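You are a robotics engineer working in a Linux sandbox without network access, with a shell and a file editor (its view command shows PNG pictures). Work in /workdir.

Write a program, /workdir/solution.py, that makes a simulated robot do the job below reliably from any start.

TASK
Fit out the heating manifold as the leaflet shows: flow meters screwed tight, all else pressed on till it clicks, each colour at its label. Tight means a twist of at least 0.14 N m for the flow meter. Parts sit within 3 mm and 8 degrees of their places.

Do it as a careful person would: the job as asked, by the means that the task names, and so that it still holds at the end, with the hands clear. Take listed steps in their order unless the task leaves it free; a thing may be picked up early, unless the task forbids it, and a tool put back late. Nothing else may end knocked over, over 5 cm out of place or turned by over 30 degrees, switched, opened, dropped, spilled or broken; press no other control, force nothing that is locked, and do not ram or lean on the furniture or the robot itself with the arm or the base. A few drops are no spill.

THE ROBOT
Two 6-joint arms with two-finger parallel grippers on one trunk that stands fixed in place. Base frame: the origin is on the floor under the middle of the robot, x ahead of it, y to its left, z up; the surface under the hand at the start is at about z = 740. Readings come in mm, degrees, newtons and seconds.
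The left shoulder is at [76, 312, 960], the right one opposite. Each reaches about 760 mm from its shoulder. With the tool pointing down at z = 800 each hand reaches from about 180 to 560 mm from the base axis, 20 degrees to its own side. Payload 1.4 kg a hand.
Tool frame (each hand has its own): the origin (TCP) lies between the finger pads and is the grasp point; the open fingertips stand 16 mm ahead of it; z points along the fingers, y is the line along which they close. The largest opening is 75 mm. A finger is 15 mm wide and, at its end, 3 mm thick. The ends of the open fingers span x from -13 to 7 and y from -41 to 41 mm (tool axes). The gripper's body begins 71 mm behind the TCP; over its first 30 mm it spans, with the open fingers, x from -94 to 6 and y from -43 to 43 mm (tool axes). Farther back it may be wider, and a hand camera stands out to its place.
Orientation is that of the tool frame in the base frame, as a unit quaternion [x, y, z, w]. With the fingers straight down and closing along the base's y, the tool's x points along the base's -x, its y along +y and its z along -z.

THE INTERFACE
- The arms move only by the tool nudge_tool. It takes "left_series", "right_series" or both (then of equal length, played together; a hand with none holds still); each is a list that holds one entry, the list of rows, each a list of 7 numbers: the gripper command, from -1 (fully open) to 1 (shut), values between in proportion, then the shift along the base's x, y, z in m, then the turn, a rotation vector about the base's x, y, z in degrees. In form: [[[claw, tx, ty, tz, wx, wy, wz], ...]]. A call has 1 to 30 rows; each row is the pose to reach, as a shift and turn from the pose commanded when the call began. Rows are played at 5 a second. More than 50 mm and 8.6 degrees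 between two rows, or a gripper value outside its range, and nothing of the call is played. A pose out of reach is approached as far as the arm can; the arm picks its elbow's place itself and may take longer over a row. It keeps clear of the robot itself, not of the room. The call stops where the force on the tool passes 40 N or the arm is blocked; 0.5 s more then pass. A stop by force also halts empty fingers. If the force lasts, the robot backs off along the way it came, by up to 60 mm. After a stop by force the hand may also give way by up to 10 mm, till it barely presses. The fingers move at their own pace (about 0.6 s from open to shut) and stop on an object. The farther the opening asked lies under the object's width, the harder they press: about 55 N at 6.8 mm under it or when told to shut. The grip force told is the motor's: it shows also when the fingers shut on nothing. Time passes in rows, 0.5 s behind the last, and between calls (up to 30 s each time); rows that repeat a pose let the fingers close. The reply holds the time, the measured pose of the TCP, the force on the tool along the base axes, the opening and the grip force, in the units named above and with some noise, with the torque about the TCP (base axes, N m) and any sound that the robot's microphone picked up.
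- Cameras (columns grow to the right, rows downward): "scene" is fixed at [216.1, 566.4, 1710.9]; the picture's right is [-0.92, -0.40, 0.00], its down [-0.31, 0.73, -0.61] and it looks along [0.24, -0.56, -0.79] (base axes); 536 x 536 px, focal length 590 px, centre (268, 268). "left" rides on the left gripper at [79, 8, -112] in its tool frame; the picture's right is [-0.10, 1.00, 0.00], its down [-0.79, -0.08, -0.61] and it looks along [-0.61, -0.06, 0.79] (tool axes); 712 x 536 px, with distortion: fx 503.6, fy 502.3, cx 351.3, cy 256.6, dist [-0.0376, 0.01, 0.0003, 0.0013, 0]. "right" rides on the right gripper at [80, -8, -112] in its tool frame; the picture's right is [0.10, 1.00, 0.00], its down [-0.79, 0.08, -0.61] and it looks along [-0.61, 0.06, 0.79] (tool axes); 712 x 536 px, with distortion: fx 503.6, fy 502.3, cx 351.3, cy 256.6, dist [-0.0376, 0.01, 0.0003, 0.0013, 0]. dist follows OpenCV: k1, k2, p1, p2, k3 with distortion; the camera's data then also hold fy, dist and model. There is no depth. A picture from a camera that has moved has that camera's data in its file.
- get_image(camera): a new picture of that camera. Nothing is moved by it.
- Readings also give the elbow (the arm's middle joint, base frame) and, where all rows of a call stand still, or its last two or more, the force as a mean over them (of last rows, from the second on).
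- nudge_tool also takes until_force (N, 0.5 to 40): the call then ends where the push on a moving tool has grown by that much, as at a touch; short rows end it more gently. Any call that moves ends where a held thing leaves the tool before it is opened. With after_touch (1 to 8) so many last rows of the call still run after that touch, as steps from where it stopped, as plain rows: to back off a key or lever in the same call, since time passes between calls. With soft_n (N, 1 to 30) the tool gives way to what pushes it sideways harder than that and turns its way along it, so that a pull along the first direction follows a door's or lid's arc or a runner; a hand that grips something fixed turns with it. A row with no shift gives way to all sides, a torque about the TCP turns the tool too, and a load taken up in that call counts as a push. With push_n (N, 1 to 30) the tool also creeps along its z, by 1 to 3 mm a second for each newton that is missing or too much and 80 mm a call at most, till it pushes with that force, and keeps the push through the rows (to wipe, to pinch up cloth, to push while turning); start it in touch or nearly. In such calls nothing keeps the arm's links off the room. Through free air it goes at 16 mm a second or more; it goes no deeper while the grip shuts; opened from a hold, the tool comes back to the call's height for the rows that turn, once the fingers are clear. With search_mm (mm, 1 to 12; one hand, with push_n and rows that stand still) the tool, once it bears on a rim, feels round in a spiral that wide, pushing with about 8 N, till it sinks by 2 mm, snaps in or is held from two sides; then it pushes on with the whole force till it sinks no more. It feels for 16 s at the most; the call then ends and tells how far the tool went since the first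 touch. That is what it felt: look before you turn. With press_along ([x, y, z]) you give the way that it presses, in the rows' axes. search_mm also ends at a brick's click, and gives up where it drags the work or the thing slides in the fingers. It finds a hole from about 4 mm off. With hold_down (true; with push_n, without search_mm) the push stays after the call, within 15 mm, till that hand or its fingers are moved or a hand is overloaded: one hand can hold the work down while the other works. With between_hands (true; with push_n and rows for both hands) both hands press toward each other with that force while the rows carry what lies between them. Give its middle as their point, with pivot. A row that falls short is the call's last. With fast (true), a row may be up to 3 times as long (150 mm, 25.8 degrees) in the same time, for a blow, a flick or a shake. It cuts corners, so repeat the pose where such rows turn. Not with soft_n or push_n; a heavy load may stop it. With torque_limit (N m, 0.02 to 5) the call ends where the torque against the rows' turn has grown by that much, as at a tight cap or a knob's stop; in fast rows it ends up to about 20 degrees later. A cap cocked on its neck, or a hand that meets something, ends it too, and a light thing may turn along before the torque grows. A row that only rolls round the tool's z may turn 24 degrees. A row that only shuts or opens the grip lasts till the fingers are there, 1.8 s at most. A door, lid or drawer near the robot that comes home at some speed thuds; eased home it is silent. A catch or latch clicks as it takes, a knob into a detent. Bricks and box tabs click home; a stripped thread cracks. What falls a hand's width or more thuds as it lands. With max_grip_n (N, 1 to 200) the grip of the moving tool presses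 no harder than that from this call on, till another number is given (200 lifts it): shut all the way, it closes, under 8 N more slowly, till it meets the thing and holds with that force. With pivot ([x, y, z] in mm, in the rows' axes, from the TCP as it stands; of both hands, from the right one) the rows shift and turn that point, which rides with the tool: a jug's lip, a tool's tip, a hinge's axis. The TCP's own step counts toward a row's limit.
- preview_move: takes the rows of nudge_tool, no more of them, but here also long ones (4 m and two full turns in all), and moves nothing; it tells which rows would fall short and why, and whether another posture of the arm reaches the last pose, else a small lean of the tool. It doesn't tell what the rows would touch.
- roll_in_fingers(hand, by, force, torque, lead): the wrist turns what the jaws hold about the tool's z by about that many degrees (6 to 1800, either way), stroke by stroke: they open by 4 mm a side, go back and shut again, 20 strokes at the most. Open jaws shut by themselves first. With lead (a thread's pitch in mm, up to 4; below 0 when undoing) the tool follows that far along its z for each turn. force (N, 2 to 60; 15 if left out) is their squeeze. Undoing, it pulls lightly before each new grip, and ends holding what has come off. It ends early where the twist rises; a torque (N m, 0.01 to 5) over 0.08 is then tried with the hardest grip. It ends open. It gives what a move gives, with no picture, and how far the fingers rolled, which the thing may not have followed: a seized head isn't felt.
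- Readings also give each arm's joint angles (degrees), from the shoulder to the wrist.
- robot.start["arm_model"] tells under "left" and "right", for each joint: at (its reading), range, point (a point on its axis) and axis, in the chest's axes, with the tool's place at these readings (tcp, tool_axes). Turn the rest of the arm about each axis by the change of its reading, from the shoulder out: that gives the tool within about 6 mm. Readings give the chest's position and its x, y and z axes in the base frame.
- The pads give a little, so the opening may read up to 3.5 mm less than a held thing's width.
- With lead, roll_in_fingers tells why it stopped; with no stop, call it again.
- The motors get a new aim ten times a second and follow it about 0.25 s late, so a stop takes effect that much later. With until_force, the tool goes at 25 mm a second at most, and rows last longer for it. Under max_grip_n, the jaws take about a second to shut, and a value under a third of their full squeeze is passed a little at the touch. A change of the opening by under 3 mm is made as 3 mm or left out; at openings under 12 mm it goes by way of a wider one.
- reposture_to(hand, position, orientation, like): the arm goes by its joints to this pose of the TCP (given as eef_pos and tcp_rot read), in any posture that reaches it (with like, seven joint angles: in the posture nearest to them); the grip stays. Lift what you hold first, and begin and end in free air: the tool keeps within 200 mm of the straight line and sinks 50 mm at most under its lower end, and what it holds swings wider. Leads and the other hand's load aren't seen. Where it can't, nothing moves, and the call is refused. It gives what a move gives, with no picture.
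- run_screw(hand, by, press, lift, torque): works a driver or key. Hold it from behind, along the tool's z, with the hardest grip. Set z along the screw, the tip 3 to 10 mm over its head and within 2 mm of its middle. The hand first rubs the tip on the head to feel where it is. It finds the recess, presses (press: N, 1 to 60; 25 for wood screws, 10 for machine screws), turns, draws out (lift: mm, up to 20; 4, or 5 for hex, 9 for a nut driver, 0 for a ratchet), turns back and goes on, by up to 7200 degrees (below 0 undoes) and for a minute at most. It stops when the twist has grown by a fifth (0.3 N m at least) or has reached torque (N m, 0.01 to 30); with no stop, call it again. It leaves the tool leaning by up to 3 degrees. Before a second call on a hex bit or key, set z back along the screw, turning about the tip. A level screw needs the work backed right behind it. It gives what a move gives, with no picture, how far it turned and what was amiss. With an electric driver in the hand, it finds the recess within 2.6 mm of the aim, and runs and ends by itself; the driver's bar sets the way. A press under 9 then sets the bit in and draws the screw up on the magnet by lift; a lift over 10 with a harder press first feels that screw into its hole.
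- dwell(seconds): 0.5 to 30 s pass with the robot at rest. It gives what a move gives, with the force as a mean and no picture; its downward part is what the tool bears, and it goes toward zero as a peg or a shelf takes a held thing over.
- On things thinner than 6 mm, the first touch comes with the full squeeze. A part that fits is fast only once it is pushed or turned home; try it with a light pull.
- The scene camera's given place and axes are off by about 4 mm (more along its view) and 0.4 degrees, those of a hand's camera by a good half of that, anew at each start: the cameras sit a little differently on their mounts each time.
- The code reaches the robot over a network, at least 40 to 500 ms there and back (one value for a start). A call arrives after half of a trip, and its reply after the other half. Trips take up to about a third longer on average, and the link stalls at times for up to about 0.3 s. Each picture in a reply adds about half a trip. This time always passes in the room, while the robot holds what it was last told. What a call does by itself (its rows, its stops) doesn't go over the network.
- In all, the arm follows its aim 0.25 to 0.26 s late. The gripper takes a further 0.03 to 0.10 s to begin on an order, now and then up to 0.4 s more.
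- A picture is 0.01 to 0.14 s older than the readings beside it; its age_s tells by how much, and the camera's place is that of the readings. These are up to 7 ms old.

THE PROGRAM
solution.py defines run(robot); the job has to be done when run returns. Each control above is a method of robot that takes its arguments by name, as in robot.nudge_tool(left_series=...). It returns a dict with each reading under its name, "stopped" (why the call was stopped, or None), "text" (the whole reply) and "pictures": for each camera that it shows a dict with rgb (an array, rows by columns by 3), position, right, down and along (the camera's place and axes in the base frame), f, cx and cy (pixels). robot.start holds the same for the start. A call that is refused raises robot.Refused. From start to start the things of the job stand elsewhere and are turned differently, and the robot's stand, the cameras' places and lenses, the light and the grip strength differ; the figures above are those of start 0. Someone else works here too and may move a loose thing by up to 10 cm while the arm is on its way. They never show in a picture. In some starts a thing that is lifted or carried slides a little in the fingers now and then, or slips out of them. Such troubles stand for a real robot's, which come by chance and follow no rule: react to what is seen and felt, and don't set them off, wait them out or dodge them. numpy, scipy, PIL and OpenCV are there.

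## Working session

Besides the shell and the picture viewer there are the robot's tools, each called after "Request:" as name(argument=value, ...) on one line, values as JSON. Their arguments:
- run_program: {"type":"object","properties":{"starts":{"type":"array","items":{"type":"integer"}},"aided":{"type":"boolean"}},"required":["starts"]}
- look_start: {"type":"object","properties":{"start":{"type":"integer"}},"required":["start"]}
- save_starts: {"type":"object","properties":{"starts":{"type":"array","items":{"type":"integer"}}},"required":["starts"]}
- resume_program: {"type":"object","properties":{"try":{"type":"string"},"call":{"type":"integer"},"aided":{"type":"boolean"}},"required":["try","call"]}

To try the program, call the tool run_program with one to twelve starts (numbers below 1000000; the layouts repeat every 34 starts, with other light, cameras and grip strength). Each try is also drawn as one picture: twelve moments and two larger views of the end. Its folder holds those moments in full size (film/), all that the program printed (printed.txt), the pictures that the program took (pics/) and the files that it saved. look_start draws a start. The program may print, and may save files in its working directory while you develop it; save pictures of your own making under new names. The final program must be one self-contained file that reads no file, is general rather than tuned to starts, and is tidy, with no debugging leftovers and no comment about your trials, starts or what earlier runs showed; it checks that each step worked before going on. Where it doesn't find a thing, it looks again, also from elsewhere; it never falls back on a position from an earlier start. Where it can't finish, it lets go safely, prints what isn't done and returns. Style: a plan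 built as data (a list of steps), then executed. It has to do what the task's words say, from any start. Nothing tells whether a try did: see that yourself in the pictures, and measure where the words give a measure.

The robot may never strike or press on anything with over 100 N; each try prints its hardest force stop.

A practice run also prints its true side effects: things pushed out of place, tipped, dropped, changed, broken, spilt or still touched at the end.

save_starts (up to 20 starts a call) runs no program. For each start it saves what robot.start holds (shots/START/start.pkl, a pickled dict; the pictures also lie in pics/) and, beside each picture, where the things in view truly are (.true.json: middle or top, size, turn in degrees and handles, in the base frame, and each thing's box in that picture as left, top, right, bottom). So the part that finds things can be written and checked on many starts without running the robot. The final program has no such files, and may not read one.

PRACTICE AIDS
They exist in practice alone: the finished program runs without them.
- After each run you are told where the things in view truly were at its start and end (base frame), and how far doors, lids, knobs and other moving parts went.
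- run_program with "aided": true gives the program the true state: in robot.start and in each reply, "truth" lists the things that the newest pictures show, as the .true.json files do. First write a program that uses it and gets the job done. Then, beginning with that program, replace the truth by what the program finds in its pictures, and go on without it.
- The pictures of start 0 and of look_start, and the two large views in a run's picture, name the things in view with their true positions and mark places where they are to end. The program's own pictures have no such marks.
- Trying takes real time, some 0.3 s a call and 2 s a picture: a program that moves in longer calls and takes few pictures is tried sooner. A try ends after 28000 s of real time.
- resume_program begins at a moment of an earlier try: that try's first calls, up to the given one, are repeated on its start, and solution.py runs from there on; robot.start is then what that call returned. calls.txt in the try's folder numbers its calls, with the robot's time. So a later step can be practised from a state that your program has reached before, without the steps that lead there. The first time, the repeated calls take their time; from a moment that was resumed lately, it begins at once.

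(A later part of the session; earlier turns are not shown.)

```bash
cd /workdir && cat src/c_vision.py src/d_things.py
```

```text
# ------------------------------------------------------------------ vision

# The ranges of hue, of saturation, of brightness, and of the brightness as a
# share of that of the surroundings.
ANY = (0, 999)
COLOURS = {
    "red": ((340, 372), (0.42, 1), (25, 999), ANY),
    "pink": ((335, 380), (0.14, 0.7), (60, 999), ANY),
    "orange": ((14, 35), (0.5, 1), (60, 999), ANY),
    "yellow": ((38, 64), (0.48, 1), (60, 999), ANY),
    "green": ((85, 160), (0.28, 1), (30, 999), ANY),
    "blue": ((198, 236), (0.42, 1), (30, 999), ANY),
    "purple": ((250, 305), (0.28, 1), (30, 999), ANY),
    "brass": ((22, 62), (0.45, 1), (20, 999), ANY),
    "white": (ANY, (0, 0.22), (80, 999), (0.95, 9)),
    "grey": (ANY, (0, 0.38), (55, 999), (0.8, 9)),
    "black": (ANY, (0, 0.55), (0, 110), (0, 0.75)),
}


@dataclass
class Shape:
    """What a thing looks like and what room it takes, in its own frame."""
    edges: np.ndarray       # rows of a point and the way the edge runs there
    cones: list             # (r0, z0, r1, z1), whose sides show as outlines
    solids: np.ndarray
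    marks: list             # (colour names, points that show one of them)
    piece: tuple = None     # the size of the pieces that a large thing is sought in

    def outline(self, eye):
        rows = [self.edges]
        bearing, far = np.arctan2(eye[1], eye[0]), np.hypot(eye[0], eye[1])
        for r0, z0, r1, z1 in self.cones:
            cosine = (r0 + (r1 - r0) * (eye[2] - z0) / (z1 - z0)) / far
            if abs(cosine) < 0.95:
                for a in bearing + np.array([1, -1]) * np.arccos(cosine):
                    way = np.array([np.cos(a), np.sin(a), 0])
                    rows.append(line(r0 * way + z0 * UP, r1 * way + z1 * UP))
        return np.vstack(rows)

    def spots(self, rotation, places, eye):
        """Each mark's names, and its points for the thing at each place.
        The marks of a round thing are turned so that their x faces the eye."""
        axes = rotation.T
        if self.cones:
            side = unit(np.cross(axes[2], eye - places))
            axes = np.stack(np.broadcast_arrays(np.cross(side, axes[2]), side, axes[2]), 1)
        return [(names, places[:, None] + points @ axes) for names, points in self.marks]


def arcs(*rings):
    """Points on the near side of rings, each given as (radius, z)."""
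    return np.vstack([ring(radius, z, 12)[[-2, -1, 0, 1, 2]] for radius, z in rings])


def line(start, end, pitch=2.0):
    start, end = np.array(start, float), np.array(end, float)
    count = max(1, int(np.linalg.norm(end - start) / pitch))
    along = (np.arange(count)[:, None] + 0.75) / (count + 0.5)
    return np.c_[start + along * (end - start),
                 np.tile(unit(end - start), (count, 1))]


def loop(corners, pitch=2.0):
    return np.vstack([line(a, b, pitch)
                      for a, b in zip(corners, np.roll(corners, -1, 0))])


def circle(radius, z, x=0.0, y=0.0, pitch=2.5):
    ways = ring(1, 0, max(8, int(2 * np.pi * radius / pitch)))
    return np.c_[ways * radius + (x, y, z), np.cross(UP, ways)]


def freedom(x=0, y=0, z=0, tilt=0, yaw=0, axes=np.eye(3)):
    """How far a guessed pose may be off, as columns of steps."""
    return np.kron(np.eye(2), axes) * (x, y, z, tilt, tilt, yaw)


@dataclass
class Fit:
    pose: np.ndarray
    support: float = 0.0            # how much of the outline was found, 0 to 1
    count: int = 0                  # how many of its points were in view
    stray: float = 0.0              # how far from the guess, in its freedoms
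    information: np.ndarray = None  # what the picture tells about the step


class View:
    """A hand camera's picture, with the camera's pose in the world."""

    GRIPPER_ROWS = 0.22     # the bottom of each picture shows the grey gripper

    def __init__(self, picture, camera, fingers):
        self.pose, self.fingers = camera, fingers
        self.focal = np.array([picture["f"], picture.get("fy", picture["f"])])
        self.centre = np.array([picture["cx"], picture["cy"]])
        self.distortion = picture.get("dist", np.zeros(5))
        rgb = picture["rgb"].astype(np.float32)
        height, width = rgb.shape[:2]
        self.size = np.array([width, height * (1 - self.GRIPPER_ROWS)])
        grey = rgb[-30:, width // 3:2 * width // 3].mean((0, 1))
        self.rgb = cv2.GaussianBlur(rgb * (grey.mean() / grey)**0.6, (0, 0), 0.7)
        soft = cv2.GaussianBlur(self.rgb, (0, 0), 0.9)
        hue, saturation, value = cv2.split(cv2.cvtColor(soft, cv2.COLOR_RGB2HSV))
        self.tones = hue, saturation, value, value / (cv2.blur(value, (91, 91)) + 1)
        du, dv = (cv2.Sobel(soft, -1, *way) / 8 for way in ((1, 0), (0, 1)))
        self.slopes = np.dstack(
            [(du * du).sum(2), (du * dv).sum(2), (dv * dv).sum(2)])
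        self.masks = {}

    @property
    def eye(self):
        return self.pose[:3, 3]

    def move_to(self, camera):
        self.fingers = placed(self.fingers, camera @ inverse(self.pose))
        self.pose = camera

    def project(self, points):
        local = (points - self.eye) @ self.pose[:3, :3]
        flat = local[..., :2] / np.maximum(local[..., 2:], 1e-3)
        x, y = np.moveaxis(np.clip(flat, -1.5, 1.5), -1, 0)
        k1, k2, p1, p2, k3 = self.distortion
        r2 = x * x + y * y
        gain = 1 + r2 * (k1 + r2 * (k2 + r2 * k3))
        return self.centre + self.focal * np.stack(
            [x * gain + 2 * p1 * x * y + p2 * (r2 + 2 * x * x),
             y * gain + p1 * (r2 + 2 * y * y) + 2 * p2 * x * y], -1)

    def frames(self, points):
        pixels = self.project(points)
        return ((pixels > 4) & (pixels < self.size - 5)).all(1)

    def sees(self, points, solids):
        """Which points are in the picture and not behind anything."""
        seen = self.frames(points)
        seen[seen] = ~hidden(self.fingers, points[seen], self.eye, 1.5)
        seen[seen] = ~hidden(solids, points[seen], self.eye)
        return seen

    @staticmethod
    def sample(image, pixels):
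        flat = pixels.reshape(len(pixels), -1, 2).astype(np.float32)
        values = np.concatenate([
            cv2.remap(image, flat[i:i + 30000], None, cv2.INTER_LINEAR)
            for i in range(0, len(flat), 30000)])
        return values.reshape(pixels.shape[:-1] + image.shape[2:])

    def mask(self, name):
        if name not in self.masks:
            (low, high), *ranges = COLOURS[name]
            found = (self.tones[0] - low) % 360 <= high - low
            for tone, (low, high) in zip(self.tones[1:], ranges):
                found &= (tone >= low) & (tone <= high)
            found[int(self.size[1]):] = False
            self.masks[name] = found.astype(np.float32)
        return self.masks[name]

    def share(self, names, points):
        """The share of the points (last but one axis) with such a colour."""
        mask = np.max([self.mask(name) for name in names], 0)
        return self.sample(mask, self.project(points)).mean(-1)

    def colour_scores(self, shape, rotation, places):
        """How well the shape's colours show, for it standing at each place."""
        return np.array([self.share(*mark)
                         for mark in shape.spots(rotation, places, self.eye)])

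    def shown_colours(self, shape, where, others):
        """For each mark in view, the colour it shows best and how well."""
        shown = {}
        marks = shape.spots(where[:3, :3], where[None, :3, 3], self.eye)
        for index, (names, (points,)) in enumerate(marks):
            seen = self.sees(points, others)
            if seen.mean() >= 0.5:
                shown[index] = max((self.share([name], points[seen]), name)
                                   for name in names)
        return shown

    def edge_strength(self, pixels, normals):
        """0 to 1: how clear an edge with that normal shows at each pixel."""
        uu, uv, vv = np.moveaxis(self.sample(self.slopes, pixels), -1, 0)
        u, v = np.moveaxis(normals, -1, 0)
        across = np.maximum(uu * u * u + 2 * uv * u * v + vv * v * v, 0)
        along = np.maximum(uu + vv - across, 0)
        clear = np.maximum(np.sqrt(across) - 1.5 * np.sqrt(along) - 0.7, 0)
        return clear / (clear + 2.5)

    def nearest_edges(self, pixels, normals, reach):
        """How far along its normal each pixel's edge lies, and its weight."""
        steps = np.arange(-reach - 1, reach + 1.1, 0.5)
        spots = pixels[:, None] + steps[:, None] * normals[:, None]
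        aside = normals[:, None, ::-1] * (1, -1)
        colours = sum(self.sample(self.rgb, spots + k * aside)
                      for k in (-1, 0, 1)) / 3
        rise = np.linalg.norm(colours[:, 3:] - colours[:, :-3], axis=2)
        steps = (steps[4:-1] + steps[1:-4]) / 2
        before, peak, after = rise[:, :-2], rise[:, 1:-1], rise[:, 2:]
        height = peak * (peak >= before) * (peak >= after)
        best = (np.sqrt(height) * np.exp(-0.5 * (steps / reach)**2)).argmax(1)
        at = np.arange(len(pixels)), best
        fine = (before - after)[at] / ((before + after - 2 * peak)[at] - 1e-6)
        return (steps[best] + np.clip(fine, -1, 1) / 4,
                np.clip((height[at] - 4) / 12, 0, 1))

    def trace(self, shape, where, others=None):
        """The outline's points, pixels and normals: all that face the camera,
        or, given the other things' solids, those that are in view."""
        rows = shape.outline(apply(inverse(where), self.eye))
        points = apply(where, rows[:, :3])
        seen = ~hidden(placed(shape.solids, where), points, self.eye)
        if others is not None:
            seen[seen] = self.sees(points[seen], others)
        points, ways = points[seen], rows[seen, 3:] @ where[:3, :3].T
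        pixels = self.project(points)
        ways = unit(self.project(points + 0.1 * ways) - pixels)
        return points, pixels, ways[:, ::-1] * (1, -1)

    def sweep(self, pixels, normals, reach, pieces):
        """Shifts each piece of an outline to where it lies best on the edges,
        and tells how far that takes each pixel along its normal."""
        span = np.arange(-reach, reach + 0.1, 1.0 if reach < 9 else 1.5)
        shifts = np.array(list(itertools.product(span, span)))
        strength = self.edge_strength(pixels + shifts[:, None], normals)
        strength *= 1 - 0.15 * (shifts**2).sum(1, keepdims=True) / reach**2
        offsets = np.zeros(len(pixels))
        for piece in np.unique(pieces):
            own = pieces == piece
            offsets[own] = normals[own] @ shifts[strength[:, own].sum(1).argmax()]
        return offsets

    def fit(self, shape, guess, free, others, sweep=0, pivot=None):
        """Lays the shape's outline on the picture's edges.

        free holds the guess's freedoms, as steps about the pivot, and sweep
        tells by how many pixels it may be off."""
        pivot = pose(guess[:3, 3] if pivot is None else pivot)
        amounts, where = np.zeros(free.shape[1]), guess
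        rounds = [("whole", sweep)] * (sweep > 0)
        if sweep > 12:
            rounds += [("pieces", 14), ("pieces", 7)] if shape.piece else [("whole", 6)]
        rounds += [("points", reach) for reach in (4, 3, 2, 1.5, 1.5)]
        for manner, reach in rounds:
            points, pixels, normals = self.trace(shape, where, others)
            if len(points) < 12:
                return Fit(guess)
            if manner == "points":
                offsets, weights = self.nearest_edges(pixels, normals, reach)
            else:
                pieces = np.zeros(len(points))
                if manner == "pieces":
                    pieces = apply(inverse(where), points) // shape.piece @ (50, 1, 0)
                offsets = self.sweep(pixels, normals, reach, pieces)
                weights = np.ones(len(points))
            scale = reach / 2.5
            pulls = np.stack([((self.project(points + 0.01 * way) - pixels)
                               * normals).sum(1) / 0.01 for way in np.eye(3)], 1)
            levers = points - pivot[:3, 3] - (free @ amounts)[:3]
            slopes = np.c_[pulls, np.radians(np.cross(levers, pulls))]
            rows, change = slopes @ free, np.zeros(len(amounts))
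            for loose in (3, 2, 1, 1):
                misses = (offsets - rows @ change) / (scale * loose)
                trust = weights / (1 + misses**2)**2 / max(1.0, scale)**2
                change = np.linalg.solve(
                    rows.T * trust @ rows + np.eye(len(amounts)),
                    rows.T * trust @ offsets - amounts)
            amounts = amounts + change
            where = moved(pivot, free @ amounts) @ inverse(pivot) @ guess
        spots = pixels + normals * (rows @ change)[:, None]
        return Fit(where, self.edge_strength(spots, normals).mean(), len(points),
                   np.linalg.norm(amounts), slopes.T * trust @ slopes)


# ------------------------------------------------------------ the gripper

# a finger's sections: z in the tool frame, x from, x to, thickness
FINGER = [(17, -5, 6.5, 2.5), (0, -20, 7, 6.5), (-20, -39, 7, 14),
          (-40, -62, 7, 26), (-50, -88, 7, 31), (-64, -88, 7, 31)]
WIDEST = 75.0


def finger_solids(gap):
    return np.array([
        solid([(x, side * (gap / 2 + y), z) for z, x0, x1, thick in pair
               for x in (x0, x1) for y in (0, thick)])
        for side in (1, -1) for pair in zip(FINGER, FINGER[1:])])


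@lru_cache
def hand_cloud(gap):
    """Points on the fingers, the gripper's body, the wrist and the camera."""
    sections = np.array(FINGER[::-1], float)
    points = []
    for z in np.r_[17:-42:-4.5, -50, -64]:
        x0, x1, thick = (np.interp(z, sections[:, 0], sections[:, i])
                         for i in (1, 2, 3))
        points += [(x, side * (gap / 2 + y), z) for side in (1, -1)
                   for x in np.linspace(x0, x1, 3 + int((x1 - x0) / 9))
                   for y in (0, thick)]
    points += list(itertools.product(
        np.linspace(-94, 7, 8), np.linspace(-47, 47, 9), (-62, -90)))
    points += list(itertools.product(
        np.linspace(54, 104, 5), np.linspace(-32, 32, 6), (-92, -116, -142)))
    return np.vstack([points] + [ring(34, z, 12) + (-44, 0, 0)
                                 for z in range(-105, -210, -25)])


# ------------------------------------------------------------ the manifold

# The world's origin lies under the manifold, midway between its four circuits.
FLOW_X, RETURN_X = -50.0, 50.0
FLOW_TOP, RETURN_TOP = 815.5, 851.0         # the rims of the sockets
CIRCUITS = (82.5, 27.5, -27.5, -82.5)
STEM_Y, GAUGE_Y, VENT_Y = 202.5, 142.5, -137.5
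BARS = {"red": (FLOW_X, FLOW_TOP), "blue": (RETURN_X, RETURN_TOP)}
ROOM_COLOURS = ("green", "yellow", "purple", "orange")


def label_corners(x, top, y, width, height):
    return np.array([(x - 18.6, y + a * width / 2, top - 31 + b * height / 2)
                     for a, b in ((1, 1), (-1, 1), (-1, -1), (1, -1))])


def label_spots(corners):
    """Points on a label, clear of its lettering."""
    middle = corners.mean(0)
    return middle + 0.8 * (loop(corners, 9)[:, :3] - middle)


ROOM_LABELS = [label_corners(RETURN_X, RETURN_TOP, y, 44.2, 22.2)
               for y in CIRCUITS]


def manifold_shape(rooms):
    """rooms holds the colours that each circuit's label may have."""
    edges = [loop(corners, 4) for corners in ROOM_LABELS]
    marks = list(zip(rooms, map(label_spots, ROOM_LABELS)))
    solids = []
    for colour, (x, top) in BARS.items():
        corners = label_corners(x, top, GAUGE_Y, 46.2, 16.4)
        edges.append(loop(corners, 4))
        marks.append(((colour,), label_spots(corners)))
        marks.append((("brass",), line((x, -150, top - 13), (x, 160, top - 13), 25)[:, :3]))
        sockets = [(GAUGE_Y, 10, 5.6), (VENT_Y, 13, 8.8)]
        sockets += [(y, 13.3, 9.4) if x == FLOW_X else (y, 14.5, 0) for y in CIRCUITS]
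        for y, outer, inner in sockets:
            rim = top if inner else top - 1.5
            edges += [circle(r, rim, x, y, 4) for r in (outer, inner) if r]
            solids.append(placed(frustum(outer, top - 14, outer, rim - 0.3), pose((x, y, 0))))
        edges.append(circle(10.5, top - 10.5, x, STEM_Y, 4))
        solids += [
            block((x - 18, x + 18), (-172, 175), (top - 49, top - 14)),
            block((x - 15, x + 15), (175, 250), (top - 47, top - 15)),
            block((x - 3, x + 3), (STEM_Y - 5, STEM_Y + 5), (top - 15, top + 1.5))]
    return Shape(np.vstack(edges), [], np.array(solids), marks, (100, 55, 1000))




# --------------------------------------------------------------- the parts

RACK_TOP = TABLE + 18.5


@dataclass(frozen=True)
class Grip:
    """Where the pads take a part."""
    width: float
    height: float           # of the pads' grasp point over the part's foot
    pad: float              # that point's z in the tool frame
    lowest: float           # the fingertips stay this high over the foot
    turns: tuple = ()       # the tool's yaws on the part, where not any will do
    worth: float = 0.0      # below 0 for a grip that is second best


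@dataclass(eq=False)
class Kind:
    """One kind of part.  Its frame has the origin at its foot and z up."""
    name: str
    shape: Shape
    grips: tuple
    radius: float
    height: float
    support: float          # the least support that a true sighting has
    rim: float              # how high over its seat it can first catch
    bite: float             # how high over its seat it rests once it is in
    spigot: float = 0.0     # how much of it is sunk when it stands in the rack
    colours: tuple = ()     # what it comes in, as shown by its first mark
    symmetry: float = 0.0   # the least turn that looks alike; 0 if it is round

    @property
    def cloud(self):
        return np.vstack([ring(self.radius, z, 8) for z in (0, self.height)])


def turned_shape(cones, circles, marks):
    return Shape(np.vstack([circle(*c) for c in circles]), cones,
                 np.array([frustum(*c) for c in cones]), marks)


def handle_shape():
    hub = [(-7.3, -9.2), (7.3, -9.2), (7.3, 9.2), (-7.3, 9.2)]
    wing = [(9.2, 6.1), (27.5, 11.1), (27.5, 22), (18.7, 22), (9.2, 16.2)]
    edges = [loop([(x, y, z) for x, y in hub]) for z in (0, 16.9)]
    edges += [line((x, y, 0), (x, y, 16.9)) for x, y in hub]
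    solids = [block((-7.3, 7.3), (-9.2, 9.2), (0, 16.9))]
    for side in (1, -1):
        faces = [[(x, side * y, z) for y, z in wing] for x in (-3, 3)]
        edges += [line(a, b) for face in faces for a, b in zip(face, face[1:])]
        edges.append(line(faces[0][2], faces[1][2]))
        solids.append(solid(faces[0] + faces[1]))
    spots = np.r_[grid((-5, 5), (-7, 7), (2, 15)), grid(0, (-25, -17, 17, 25), (12, 19))]
    return Shape(np.vstack(edges), [], np.array(solids), [(tuple(BARS), spots)])


METER = Kind(
    "flow meter",
    turned_shape(
        [(7, 0, 7, 11.5), (12.7, 11.5, 12.7, 27.2), (7.9, 27.2, 7.9, 58)],
        [(7, 0), (12.6, 11.7), (7.9, 27.4)],
        [(("black",), arcs((11.5, 16), (11.5, 23), (10.5, 27))),
         (("pink",), ring(3, 52, 6))]),
    (Grip(25, 21, 9, 15),), 12.7, 60, 0.42, rim=11, bite=5, spigot=11.5)
COLLAR = Kind(
    "lock collar",
    turned_shape(
        [(17, 0.3, 17, 21.2)], [(17, 0.3), (17, 21.2), (8.5, 21.2)],
        [(("red",), np.r_[ring(13.5, 21, 10), arcs((15.5, 5))])]),
    (Grip(33, 13, 8, 3),), 17, 21, 0.55, rim=51, bite=2)
HEAD = Kind(
    "valve head",
    turned_shape(
        [(19.1, 0, 19.1, 13), (20.9, 15.3, 20.9, 47.6), (20.9, 47.6, 17.9, 51.7)],
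        [(19.1, 0), (20.9, 15.3), (20.9, 19.4), (20.9, 25.3), (17.9, 51.7), (8, 51.7)],
        [(ROOM_COLOURS, arcs((19.5, 33), (19.5, 42), (13, 52))),
         (("white",), ring(4, 52, 6))]),
    (Grip(41.5, 38, 5, 20), Grip(41.5, 42, 9, 20)), 21, 52, 0.4, rim=13, bite=6,
    colours=ROOM_COLOURS)
GAUGE = Kind(
    "thermometer",
    turned_shape(
        [(4.5, 0, 4.5, 11.8), (20, 11.8, 20, 23.8)],
        [(4.5, 0), (20, 11.8), (20, 23.8), (17.1, 25)],
        [(tuple(BARS), arcs((19.5, 16), (19.5, 21))), (("white",), ring(10, 25, 10))]),
    (Grip(39.5, 20, 10, 13),), 20, 25, 0.55, rim=11.5, bite=6, spigot=11.8,
    colours=tuple(BARS), symmetry=360)
HANDLE = Kind(
    "wing handle", handle_shape(),
    (Grip(14.5, 11, 10, 2.5, (90, -90)), Grip(55, 17, 9, 4, (0, 180), -8)),
    28, 23, 0.38, rim=12, bite=6, colours=tuple(BARS), symmetry=180)
VENT = Kind(
    "air vent",
    turned_shape(
        [(7, 0, 7, 11.7), (15.9, 11.7, 15.9, 45.2), (15.9, 45.2, 12.9, 49.2),
         (4.8, 49.2, 4.8, 56.4)],
        [(7, 0), (15.9, 11.7), (12.9, 49.2), (4.8, 49.2), (4.8, 56.4)],
        [(("grey",), np.r_[ring(10.5, 49, 10), arcs((14.5, 38))]),
         (("black",), ring(2, 54, 5))]),
    (Grip(31.5, 33, 4, 14), Grip(31.5, 39, 9, 14)), 16, 57, 0.42, rim=11.5, bite=6,
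    spigot=11.7)
```

```bash
cd /workdir && cat src/e_calibration.py src/f_scene.py src/g_arm.py
```

```text
# ------------------------------------------------------------- calibration

class Calibration:
    """Where an arm truly is, learnt from its pictures of the manifold.

    The unknowns are each joint's offset, its give under load and its play,
    the arm's place in the world, and the camera's seat on the hand."""

    EXPECTED = np.r_[np.zeros(6), 0.04, 0.04, 0.025, 0.3, 0.3, 0.33,
                     0.16, 0, 0, 0, 0.1, 0.02, np.zeros(12)]
    SPREAD = np.r_[0.6, 0.6, 0.6, 3, 3, 3, 0.01, 0.012, 0.012, 0.06, 0.06, 0.06,
                   0.05, 0.01, 0.01, 0.03, 0.05, 0.03,
                   60, 60, 10, 1.5, 1.5, 4, 1.5, 1.5, 1.5, 0.25, 0.25, 0.25]
    USUAL_LOAD = np.array([0, 8, 5, 0, 0, 0])
    PLAY_LOAD = np.array([0.22, 1, 1, 0.12, 0.1, 0.1])
    SCATTER = np.array([0.45, 0.45, 0.45, 0.09, 0.09, 0.09])

    def __init__(self, chain):
        self.chain = chain
        self.values = self.EXPECTED.copy()
        self.covariance = np.diag(self.SPREAD**2)
        self.root = pose(chain.root + (-530, 80, 0))
        self.sights = []

    @property
    def base(self):
        return moved(self.root, self.values[18:24]) @ pose(-self.chain.root)

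    def terms(self, q, lag):
        load = self.chain.weight_torques(q) + Chain.STIFFNESS * lag
        return np.hstack([np.eye(6), np.diag(load - self.USUAL_LOAD),
                          np.diag(np.tanh(load / self.PLAY_LOAD))])

    def errors(self, q, lag):
        """True joint angles less read ones, when they trail the aim by lag."""
        return self.terms(q, lag) @ self.values[:18]

    def camera(self, q, terms, mount):
        """The camera's pose, and the step it takes with each unknown."""
        links, base = q + terms @ self.values[:18], self.base
        seat = moved(mount, self.values[24:])
        tool = base @ self.chain.tool(links)
        camera = tool @ seat
        lever = camera[:3, 3] - self.root[:3, 3] - self.values[18:21]
        by_base = np.eye(6)
        by_base[:3, 3:] = np.radians(np.cross(np.eye(3), lever)).T
        by_joint = np.kron(np.eye(2), base[:3, :3]) @ self.chain.jacobian(links, seat[:3, 3])
        return camera, np.hstack([by_joint @ terms, by_base,
                                  np.kron(np.eye(2), tool[:3, :3])])

    def doubt(self, q, terms, mount):
        """How far the camera may be off, as columns of steps."""
        slopes = self.camera(q, terms, mount)[1]
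        return np.linalg.cholesky(slopes @ self.covariance @ slopes.T
                                  + np.diag(self.SCATTER**2))

    def learn(self, q, terms, mount, camera, information):
        """Takes in a picture that was found to be taken from that pose."""
        weight = np.linalg.solve(
            np.eye(6) + information * self.SCATTER**2, information)
        self.sights.append((q, terms, mount, camera, weight))
        for _ in range(4):
            normal = np.diag(self.SPREAD**-2)
            pull = normal @ (self.EXPECTED - self.values)
            for *reading, camera, weight in self.sights:
                expected, slopes = self.camera(*reading)
                miss = step_between(expected, camera)
                if len(self.sights) > 4:
                    weight = weight / (1 + miss @ weight @ miss / 30)
                normal = normal + slopes.T @ weight @ slopes
                pull = pull + slopes.T @ weight @ miss
            self.covariance = np.linalg.inv(normal)
            self.values = self.values + self.covariance @ pull


# --------------------------------------------------------------- the scene

def peaks(scores, places, least, apart, most):
    """The best places, no two of them close together."""
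    found, scores = [], scores.copy()
    while len(found) < most and scores.max(initial=0) >= least:
        found.append(places[scores.argmax()])
        scores[np.linalg.norm(places - found[-1], axis=1) < apart] = 0
    return found


def in_rack(where):
    return where[2, 3] > TABLE + 3.5


@dataclass(eq=False)
class Part:
    kind: Kind
    colour: str
    pose: np.ndarray
    state: str = "loose"    # then "held", "seated" and "fast"
    clearness: float = 0.0  # how good the sighting was that placed it

    def __str__(self):
        return f"{self.colour} {self.kind.name}".strip()

    @property
    def solids(self):
        return placed(self.kind.shape.solids, self.pose)


class Scene:
    """What is known of the manifold and of the parts."""

    KINDS = (METER, COLLAR, HEAD, GAUGE, HANDLE, VENT)
    PLACES = grid(np.arange(-340, 340, 3.5), np.arange(-580, 600, 3.5), 0)

    def __init__(self):
        self.parts = []
        self.votes = [dict.fromkeys(ROOM_COLOURS, 0.0) for _ in CIRCUITS]
        self.rooms = None
        self.manifold = manifold_shape([ROOM_COLOURS] * len(CIRCUITS))

    def solids(self, *but):
        return np.vstack([self.manifold.solids]
                         + [p.solids for p in self.parts if p not in but])

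    def obstacles(self, *but):
        """The things, and the strip where the leaflet leans back."""
        beside = [p.pose[1, 3] for p in self.parts if p.pose[0, 3] + p.kind.radius > 180]
        ends = (max([-270] + [y + 55 for y in beside if y < 0]),
                min([350] + [y - 55 for y in beside if y > 150]))
        leaflet = solid([(x, y, z) for y in ends for x, z in (
            (195, TABLE), (345, TABLE + 260), (420, TABLE))])
        return np.vstack([self.solids(*but), [leaflet]])

    def loose(self, kind, colour=None):
        return [p for p in self.parts if p.kind is kind and p.state == "loose"
                and colour in (None, p.colour)]

    def find_manifold(self, view, doubt):
        """The manifold as the view shows it, or None."""
        lever = FLOW_TOP * UP - view.eye
        sway = doubt[:3] + np.radians(np.cross(doubt[3:].T, lever)).T
        reach = min(2.5 * np.linalg.norm(sway, 2), 140)
        guesses = [np.eye(4)]
        if reach > 14:
            span = np.arange(-reach, reach, 5)
            places = grid(span, span, (-20, 0, 20))
            for yaw in (-6, 0, 6):
                scores = view.colour_scores(self.manifold, spin(2, yaw), places)
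                guesses += [upright(place, yaw) for place in
                            peaks(scores.sum(0), places, 1.5, 30, 3)]
        others = self.solids()[len(self.manifold.solids):]
        best, most = None, 0
        for guess in guesses:
            fit = Fit(guess, 1.0)
            for sweep in (20, 13) if reach > 6 else (8,):
                if fit.support > 0.3:
                    fit = view.fit(self.manifold, fit.pose, 1.5 * doubt, others,
                                   sweep, view.eye)
            worth = fit.support**4 * fit.count
            if fit.support > 0.5 and fit.count > 50 and worth > most and (
                    reach <= 14 or self.labels_agree(view, fit, others)):
                best, most = fit, worth
        return best

    def labels_agree(self, view, fit, others):
        """Whether the labels in view rule out that the fit is a circuit off."""
        shown = view.shown_colours(self.manifold, fit.pose, others)
        labels = {index: share for index, (share, name) in shown.items()
                  if name != "brass"}
        telling = [i for i in labels if len(self.manifold.marks[i][0]) == 1]
        return (fit.support > 0.6 and len(labels) > 1 and len(telling) > 0
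                and min(labels.values()) > 0.35)

    def read_labels(self, view, where):
        """Counts the room labels' colours; settles them once all are clear."""
        for votes, corners in zip(self.votes, ROOM_LABELS):
            spots = apply(where, label_spots(corners))
            spots = spots[view.sees(spots, placed(self.solids(), where))]
            if len(spots) > 6 and unit(view.eye - spots[0])[0] < -0.3:
                for name in votes:
                    votes[name] += view.share([name], spots)
        table = np.array([list(votes.values()) for votes in self.votes])
        rows, columns = linear_sum_assignment(-table)
        if np.sort(table[rows, columns])[1] > 0.5:
            self.rooms = [ROOM_COLOURS[c] for c in columns]
            self.manifold = manifold_shape([(name,) for name in self.rooms])

    def examine(self, view, kind, guess, others, spread=4.0, known=False):
        """The part of that kind near the guess, if the view shows one.
        Of a known part only the main colour has to show."""
        free = freedom(spread, spread, 1.5, 0, 10 * (kind is HANDLE))
        level = RACK_TOP if in_rack(guess) else TABLE
        others = np.vstack([others, [[(0, 0, 1, 0.5 - level)] * FACES]])
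        fit = view.fit(kind.shape, guess, free, others, 2.5 * spread)
        shown = view.shown_colours(kind.shape, fit.pose, others)
        whole = (view.trace(kind.shape, fit.pose)[0][:, 2] >= level - 0.5).sum()
        marks = range(1 if known else len(kind.shape.marks))
        if (fit.support < kind.support or fit.count < (0.4 if known else 0.55) * whole
                or any(shown.get(i, (0,))[0] < 0.5 + 0.3 * (kind is HANDLE) for i in marks)):
            return None
        where = self.read_dial(view, fit.pose) if kind is GAUGE else fit.pose
        far = np.linalg.norm(where[:3, 3] - view.eye)
        return Part(kind, shown[0][1] if kind.colours else "", where,
                    clearness=fit.support * fit.count / whole * 300 / far)

    @staticmethod
    def read_dial(view, where):
        """A thermometer's pose, turned so that its scale reads from the -x side."""
        def brightness(angles):
            spots = [spin(2, a) @ (r, 0, 25) for a in angles for r in (13.7, 14.7)]
            return view.sample(view.tones[2], view.project(apply(where, spots))).mean()

        ticks = np.linspace(-135, 135, 9)
        turn = max(range(0, 360, 2),
                   key=lambda a: brightness(a + ticks + 17) - brightness(a + ticks))
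        return where @ upright((0, 0, 0), turn)

    def sightings(self, view):
        """The parts that the view shows standing on the table or in the rack."""
        others = self.solids(*[p for p in self.parts if p.state == "loose"])
        near = self.PLACES + (TABLE + 25) * UP
        near = self.PLACES[(np.linalg.norm(near - view.eye, axis=1) < 560)
                           & view.frames(near)]
        found = []
        for kind in self.KINDS if len(near) else ():
            levels = [RACK_TOP - kind.spigot if kind.spigot else TABLE]
            yaws = range(0, 180, 12) if kind is HANDLE else [0]
            for level in levels:
                places = near + level * UP
                places = places[view.share(kind.shape.marks[0][0], places[:, None] + (
                    kind.shape.marks[0][1][:1] * UP + grid((-8, 0, 8), (-8, 0, 8), 0))) > 0.05]
                if not len(places):
                    continue
                scores = np.array([view.colour_scores(kind.shape, spin(2, yaw), places).min(0)
                                   for yaw in yaws])
                places, scores = np.c_[places, scores.argmax(0)], scores.max(0)
                likely = scores > 0.55
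                scores[likely] *= view.sees(places[likely, :3] + kind.height * UP, others)
                for *place, turn in peaks(scores, places, 0.55, 0.8 * kind.radius, 14):
                    found.append(self.examine(view, kind, upright(place, yaws[int(turn)]), others))
        kept = []
        for part in sorted(filter(None, found), key=lambda p: -p.clearness):
            if all(gap_xy(part.pose, other.pose) > 24 for other in kept):
                kept.append(part)
        return kept

    def take_stock(self, view):
        """Brings the list of loose parts up to date with the view."""
        seen = self.sightings(view)
        for new in seen:
            near = [p for p in self.parts if p.state == "loose"
                    and gap_xy(p.pose, new.pose) < 24]
            same = [p for p in near if str(p) == str(new)]
            if same and (new.clearness > 0.8 * same[0].clearness):
                same[0].pose, same[0].clearness = new.pose, new.clearness
            elif all(p.clearness < new.clearness for p in near) and not same:
                self.parts = [p for p in self.parts if p not in near] + [new]
        return seen


# ------------------------------------------------------------------ an arm

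class Arm:
    """Drives one soft arm by its true joint angles, the "links"."""

    # The aim has to lead each joint by this many degrees to make it move,
    # and by more for each N m of weight that the joint bears.
    FRICTION = np.array([0.27, 0.35, 0.4, 0.65, 0.58, 0.52])
    LOAD_FRICTION = np.array([0, 0.1, 0.1, 0.3, 0.1, 0])
    SLOP = np.array([0.08, 0.14, 0.3, 0.16, 0.11, 0.1])   # of where it stops
    PARKED = np.array([-36.0, 5, 94, 78, 90, -20])

    def __init__(self, robot, side):
        self.robot, self.side = robot, side
        self.chain = Chain(side)
        self.calibration = Calibration(self.chain)
        self.friction, self.sag = np.ones(6), np.array([0, 0, -0.25, 0, 0, 0])
        self.opening = WIDEST
        self.held = self.in_hand = None     # a part, and its pose in the tool
        self.sounds = ""
        self.read(robot.start)
        self.aim = self.q

    def read(self, reply):
        """Takes over a reply's readings; the TCP's sharpens the joints'."""
        q = np.delete(np.array(reply[f"{self.side}_joint angles"], float), 2)
        slopes = self.chain.jacobian(q)[:3]
        miss = reply[f"{self.side}_eef_pos"] - self.chain.tool(q)[:3, 3]
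        self.q = q + slopes.T @ np.linalg.solve(slopes @ slopes.T + 8 * np.eye(3), miss)
        self.gap = float(reply[f"{self.side}_finger_gap"])
        self.reply = reply

    @property
    def links(self):
        return self.q + self.calibration.errors(self.q, self.q - self.aim)

    @property
    def tool(self):
        return self.tool_at(self.links)

    def tool_at(self, links):
        return self.calibration.base @ self.chain.tool(links)

    def links_for(self, tool):
        return self.chain.joints(inverse(self.calibration.base) @ tool)

    def bearing(self, point):
        """The yaw of the line from the shoulder to a point."""
        x, y, _ = point - apply(self.calibration.base, self.chain.root)
        return np.degrees(np.arctan2(y, x))

    def slopes(self, links, point=(0, 0, 0)):
        turn = np.kron(np.eye(2), self.calibration.base[:3, :3])
        return turn @ self.chain.jacobian(links, point)

    def lag_under(self, links, load, point):
        """How far the joints yield to a force and a torque on the tool."""
        load = np.r_[load, np.zeros(6 - len(load))]
        torques = self.slopes(links, point).T @ (load * np.repeat([0.18 / np.pi, 1], 3))
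        return torques / Chain.STIFFNESS

    def aim_for(self, links, way=0, load=(), point=(0, 0, 0)):
        """The aim that brings the joints there, as they move that way and
        the point of the tool bears that load."""
        lag = self.lag_under(links, load, point) if len(load) else np.zeros(6)
        q = links - self.calibration.values[:6]
        q = links - self.calibration.errors(q, lag)
        drag = self.FRICTION + self.LOAD_FRICTION * abs(self.chain.weight_torques(q))
        return q - lag + self.sag + self.friction * drag * way

    def play(self, aims, **options):
        """Plays joint aims as rows; tells why the robot stopped, if it did."""
        rows, last = [], self.aim
        for aim in np.clip(aims, Chain.LOW + 1, Chain.HIGH - 1):
            step = step_between(self.chain.tool(last), self.chain.tool(aim))
            count = int(max(np.linalg.norm(step[:3]) / 36, np.linalg.norm(step[3:]) / 7,
                            abs(aim - last).max() / 7)) + 1
            rows += list(np.linspace(last, aim, count + 1)[1:])
            last = aim
        self.sounds = ""
        claw = 1 - 2 * self.opening / WIDEST
        for first in range(0, len(rows), 30):
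            start, batch = self.chain.tool(self.aim), rows[first:first + 30]
            steps = [step_between(start, self.chain.tool(aim)) for aim in batch]
            series = [[[claw, *(s[:3] / 1000), *s[3:]] for s in steps]]
            self.read(self.robot.nudge_tool(**{f"{self.side}_series": series}, **options))
            self.sounds += self.reply["text"].lower()
            self.aim = batch[-1]
            if self.reply["stopped"]:
                self.aim = self.q
                return self.reply["stopped"]
        return None

    def aims_along(self, path, loads=None, point=(0, 0, 0)):
        ways = np.clip(np.diff([self.links, *path], axis=0) / 0.08, -1, 1)
        loads = [()] * len(path) if loads is None else loads
        return [self.aim_for(*row, point) for row in zip(path, ways, loads)]

    def follow(self, path, rest=2):
        """Moves through free air, and learns the joints' friction from it."""
        trail = np.array([self.links, *path])
        aims = self.aims_along(path)
        stopped = self.play(aims + aims[-1:] * rest)
        if stopped:
            raise Trouble(f"the {self.side} arm was stopped: {stopped}")
        way = np.sign(trail[-1] - trail[-2])
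        sliding = (abs(trail[-1] - trail[-2]) > 0.1) & (way * (trail[-1] - trail[-4:][0]) > 0.8)
        miss = np.clip(trail[-1] - self.links, -1, 1) * sliding
        self.sag += 0.2 * miss
        self.friction = np.clip(self.friction + 0.15 * miss * way, 0.7, 1.3)

    def straight(self, start, end, pitch=12.0):
        """The joint path along a straight line of tool poses."""
        step = step_between(start, end)
        count = int(max(np.linalg.norm(step[:3]), 3 * np.linalg.norm(step[3:])) / pitch) + 1
        path = [self.links_for(moved(start, step * k / count)) for k in range(1, count + 1)]
        if any(links is None for links in path):
            raise Trouble(f"the {self.side} arm cannot reach that far")
        return path

    def slide(self, tool, pitch=12.0):
        self.follow(self.straight(self.tool, tool, pitch))

    def settle(self, tool, within, point=(0, 0, 0), tries=5):
        """Nudges the joints that help most till the tool's point is in place."""
        weights = np.array([1, 1, 0.5, 0.6, 0.6, 0.4])
        extra, last_way = np.zeros(6), np.zeros(6)
        for _ in range(tries):
            links = self.links
            miss = weights * step_between(self.tool @ pose(point), tool @ pose(point))
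            if np.linalg.norm(miss) < within:
                break
            slopes = weights[:, None] * self.slopes(links, point)
            options = []
            for used in itertools.product((0, 1), repeat=6):
                some = slopes * used
                move = np.linalg.solve(some.T @ some + 0.05 * np.eye(6), some.T @ miss)
                options.append((((miss - some @ move)**2).sum()
                                + ((some * self.SLOP)**2).sum() / 2, tuple(move)))
            move = np.array(min(options)[1])
            way = np.sign(move)
            if not way.any():
                break
            extra *= way == last_way
            if self.play([self.aim_for(links + move, way) + extra] * 2):
                raise Trouble(f"the {self.side} arm was stopped")
            extra, last_way = extra + 0.8 * (links + move - self.links) * abs(way), way

    def set_fingers(self, opening, **options):
        self.opening = min(opening, WIDEST)
        self.play([self.aim] * 2, **options)

    def cloud(self, opening=None):
        points = hand_cloud(round(max(self.opening, self.gap) if opening is None else opening))
        if self.held:
            points = np.vstack([points, apply(self.in_hand, self.held.kind.cloud)])
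        return points

    def look(self):
        picture = self.robot.get_image(camera=self.side)["pictures"][self.side]
        told = pose(picture["position"],
                    np.c_[picture["right"], picture["down"], picture["along"]])
        self.sight = (self.q, self.calibration.terms(self.q, self.q - self.aim),
                      inverse(self.chain.tool(self.q)) @ told)
        return View(picture, self.calibration.camera(*self.sight)[0],
                    placed(finger_solids(self.gap), self.tool))
```

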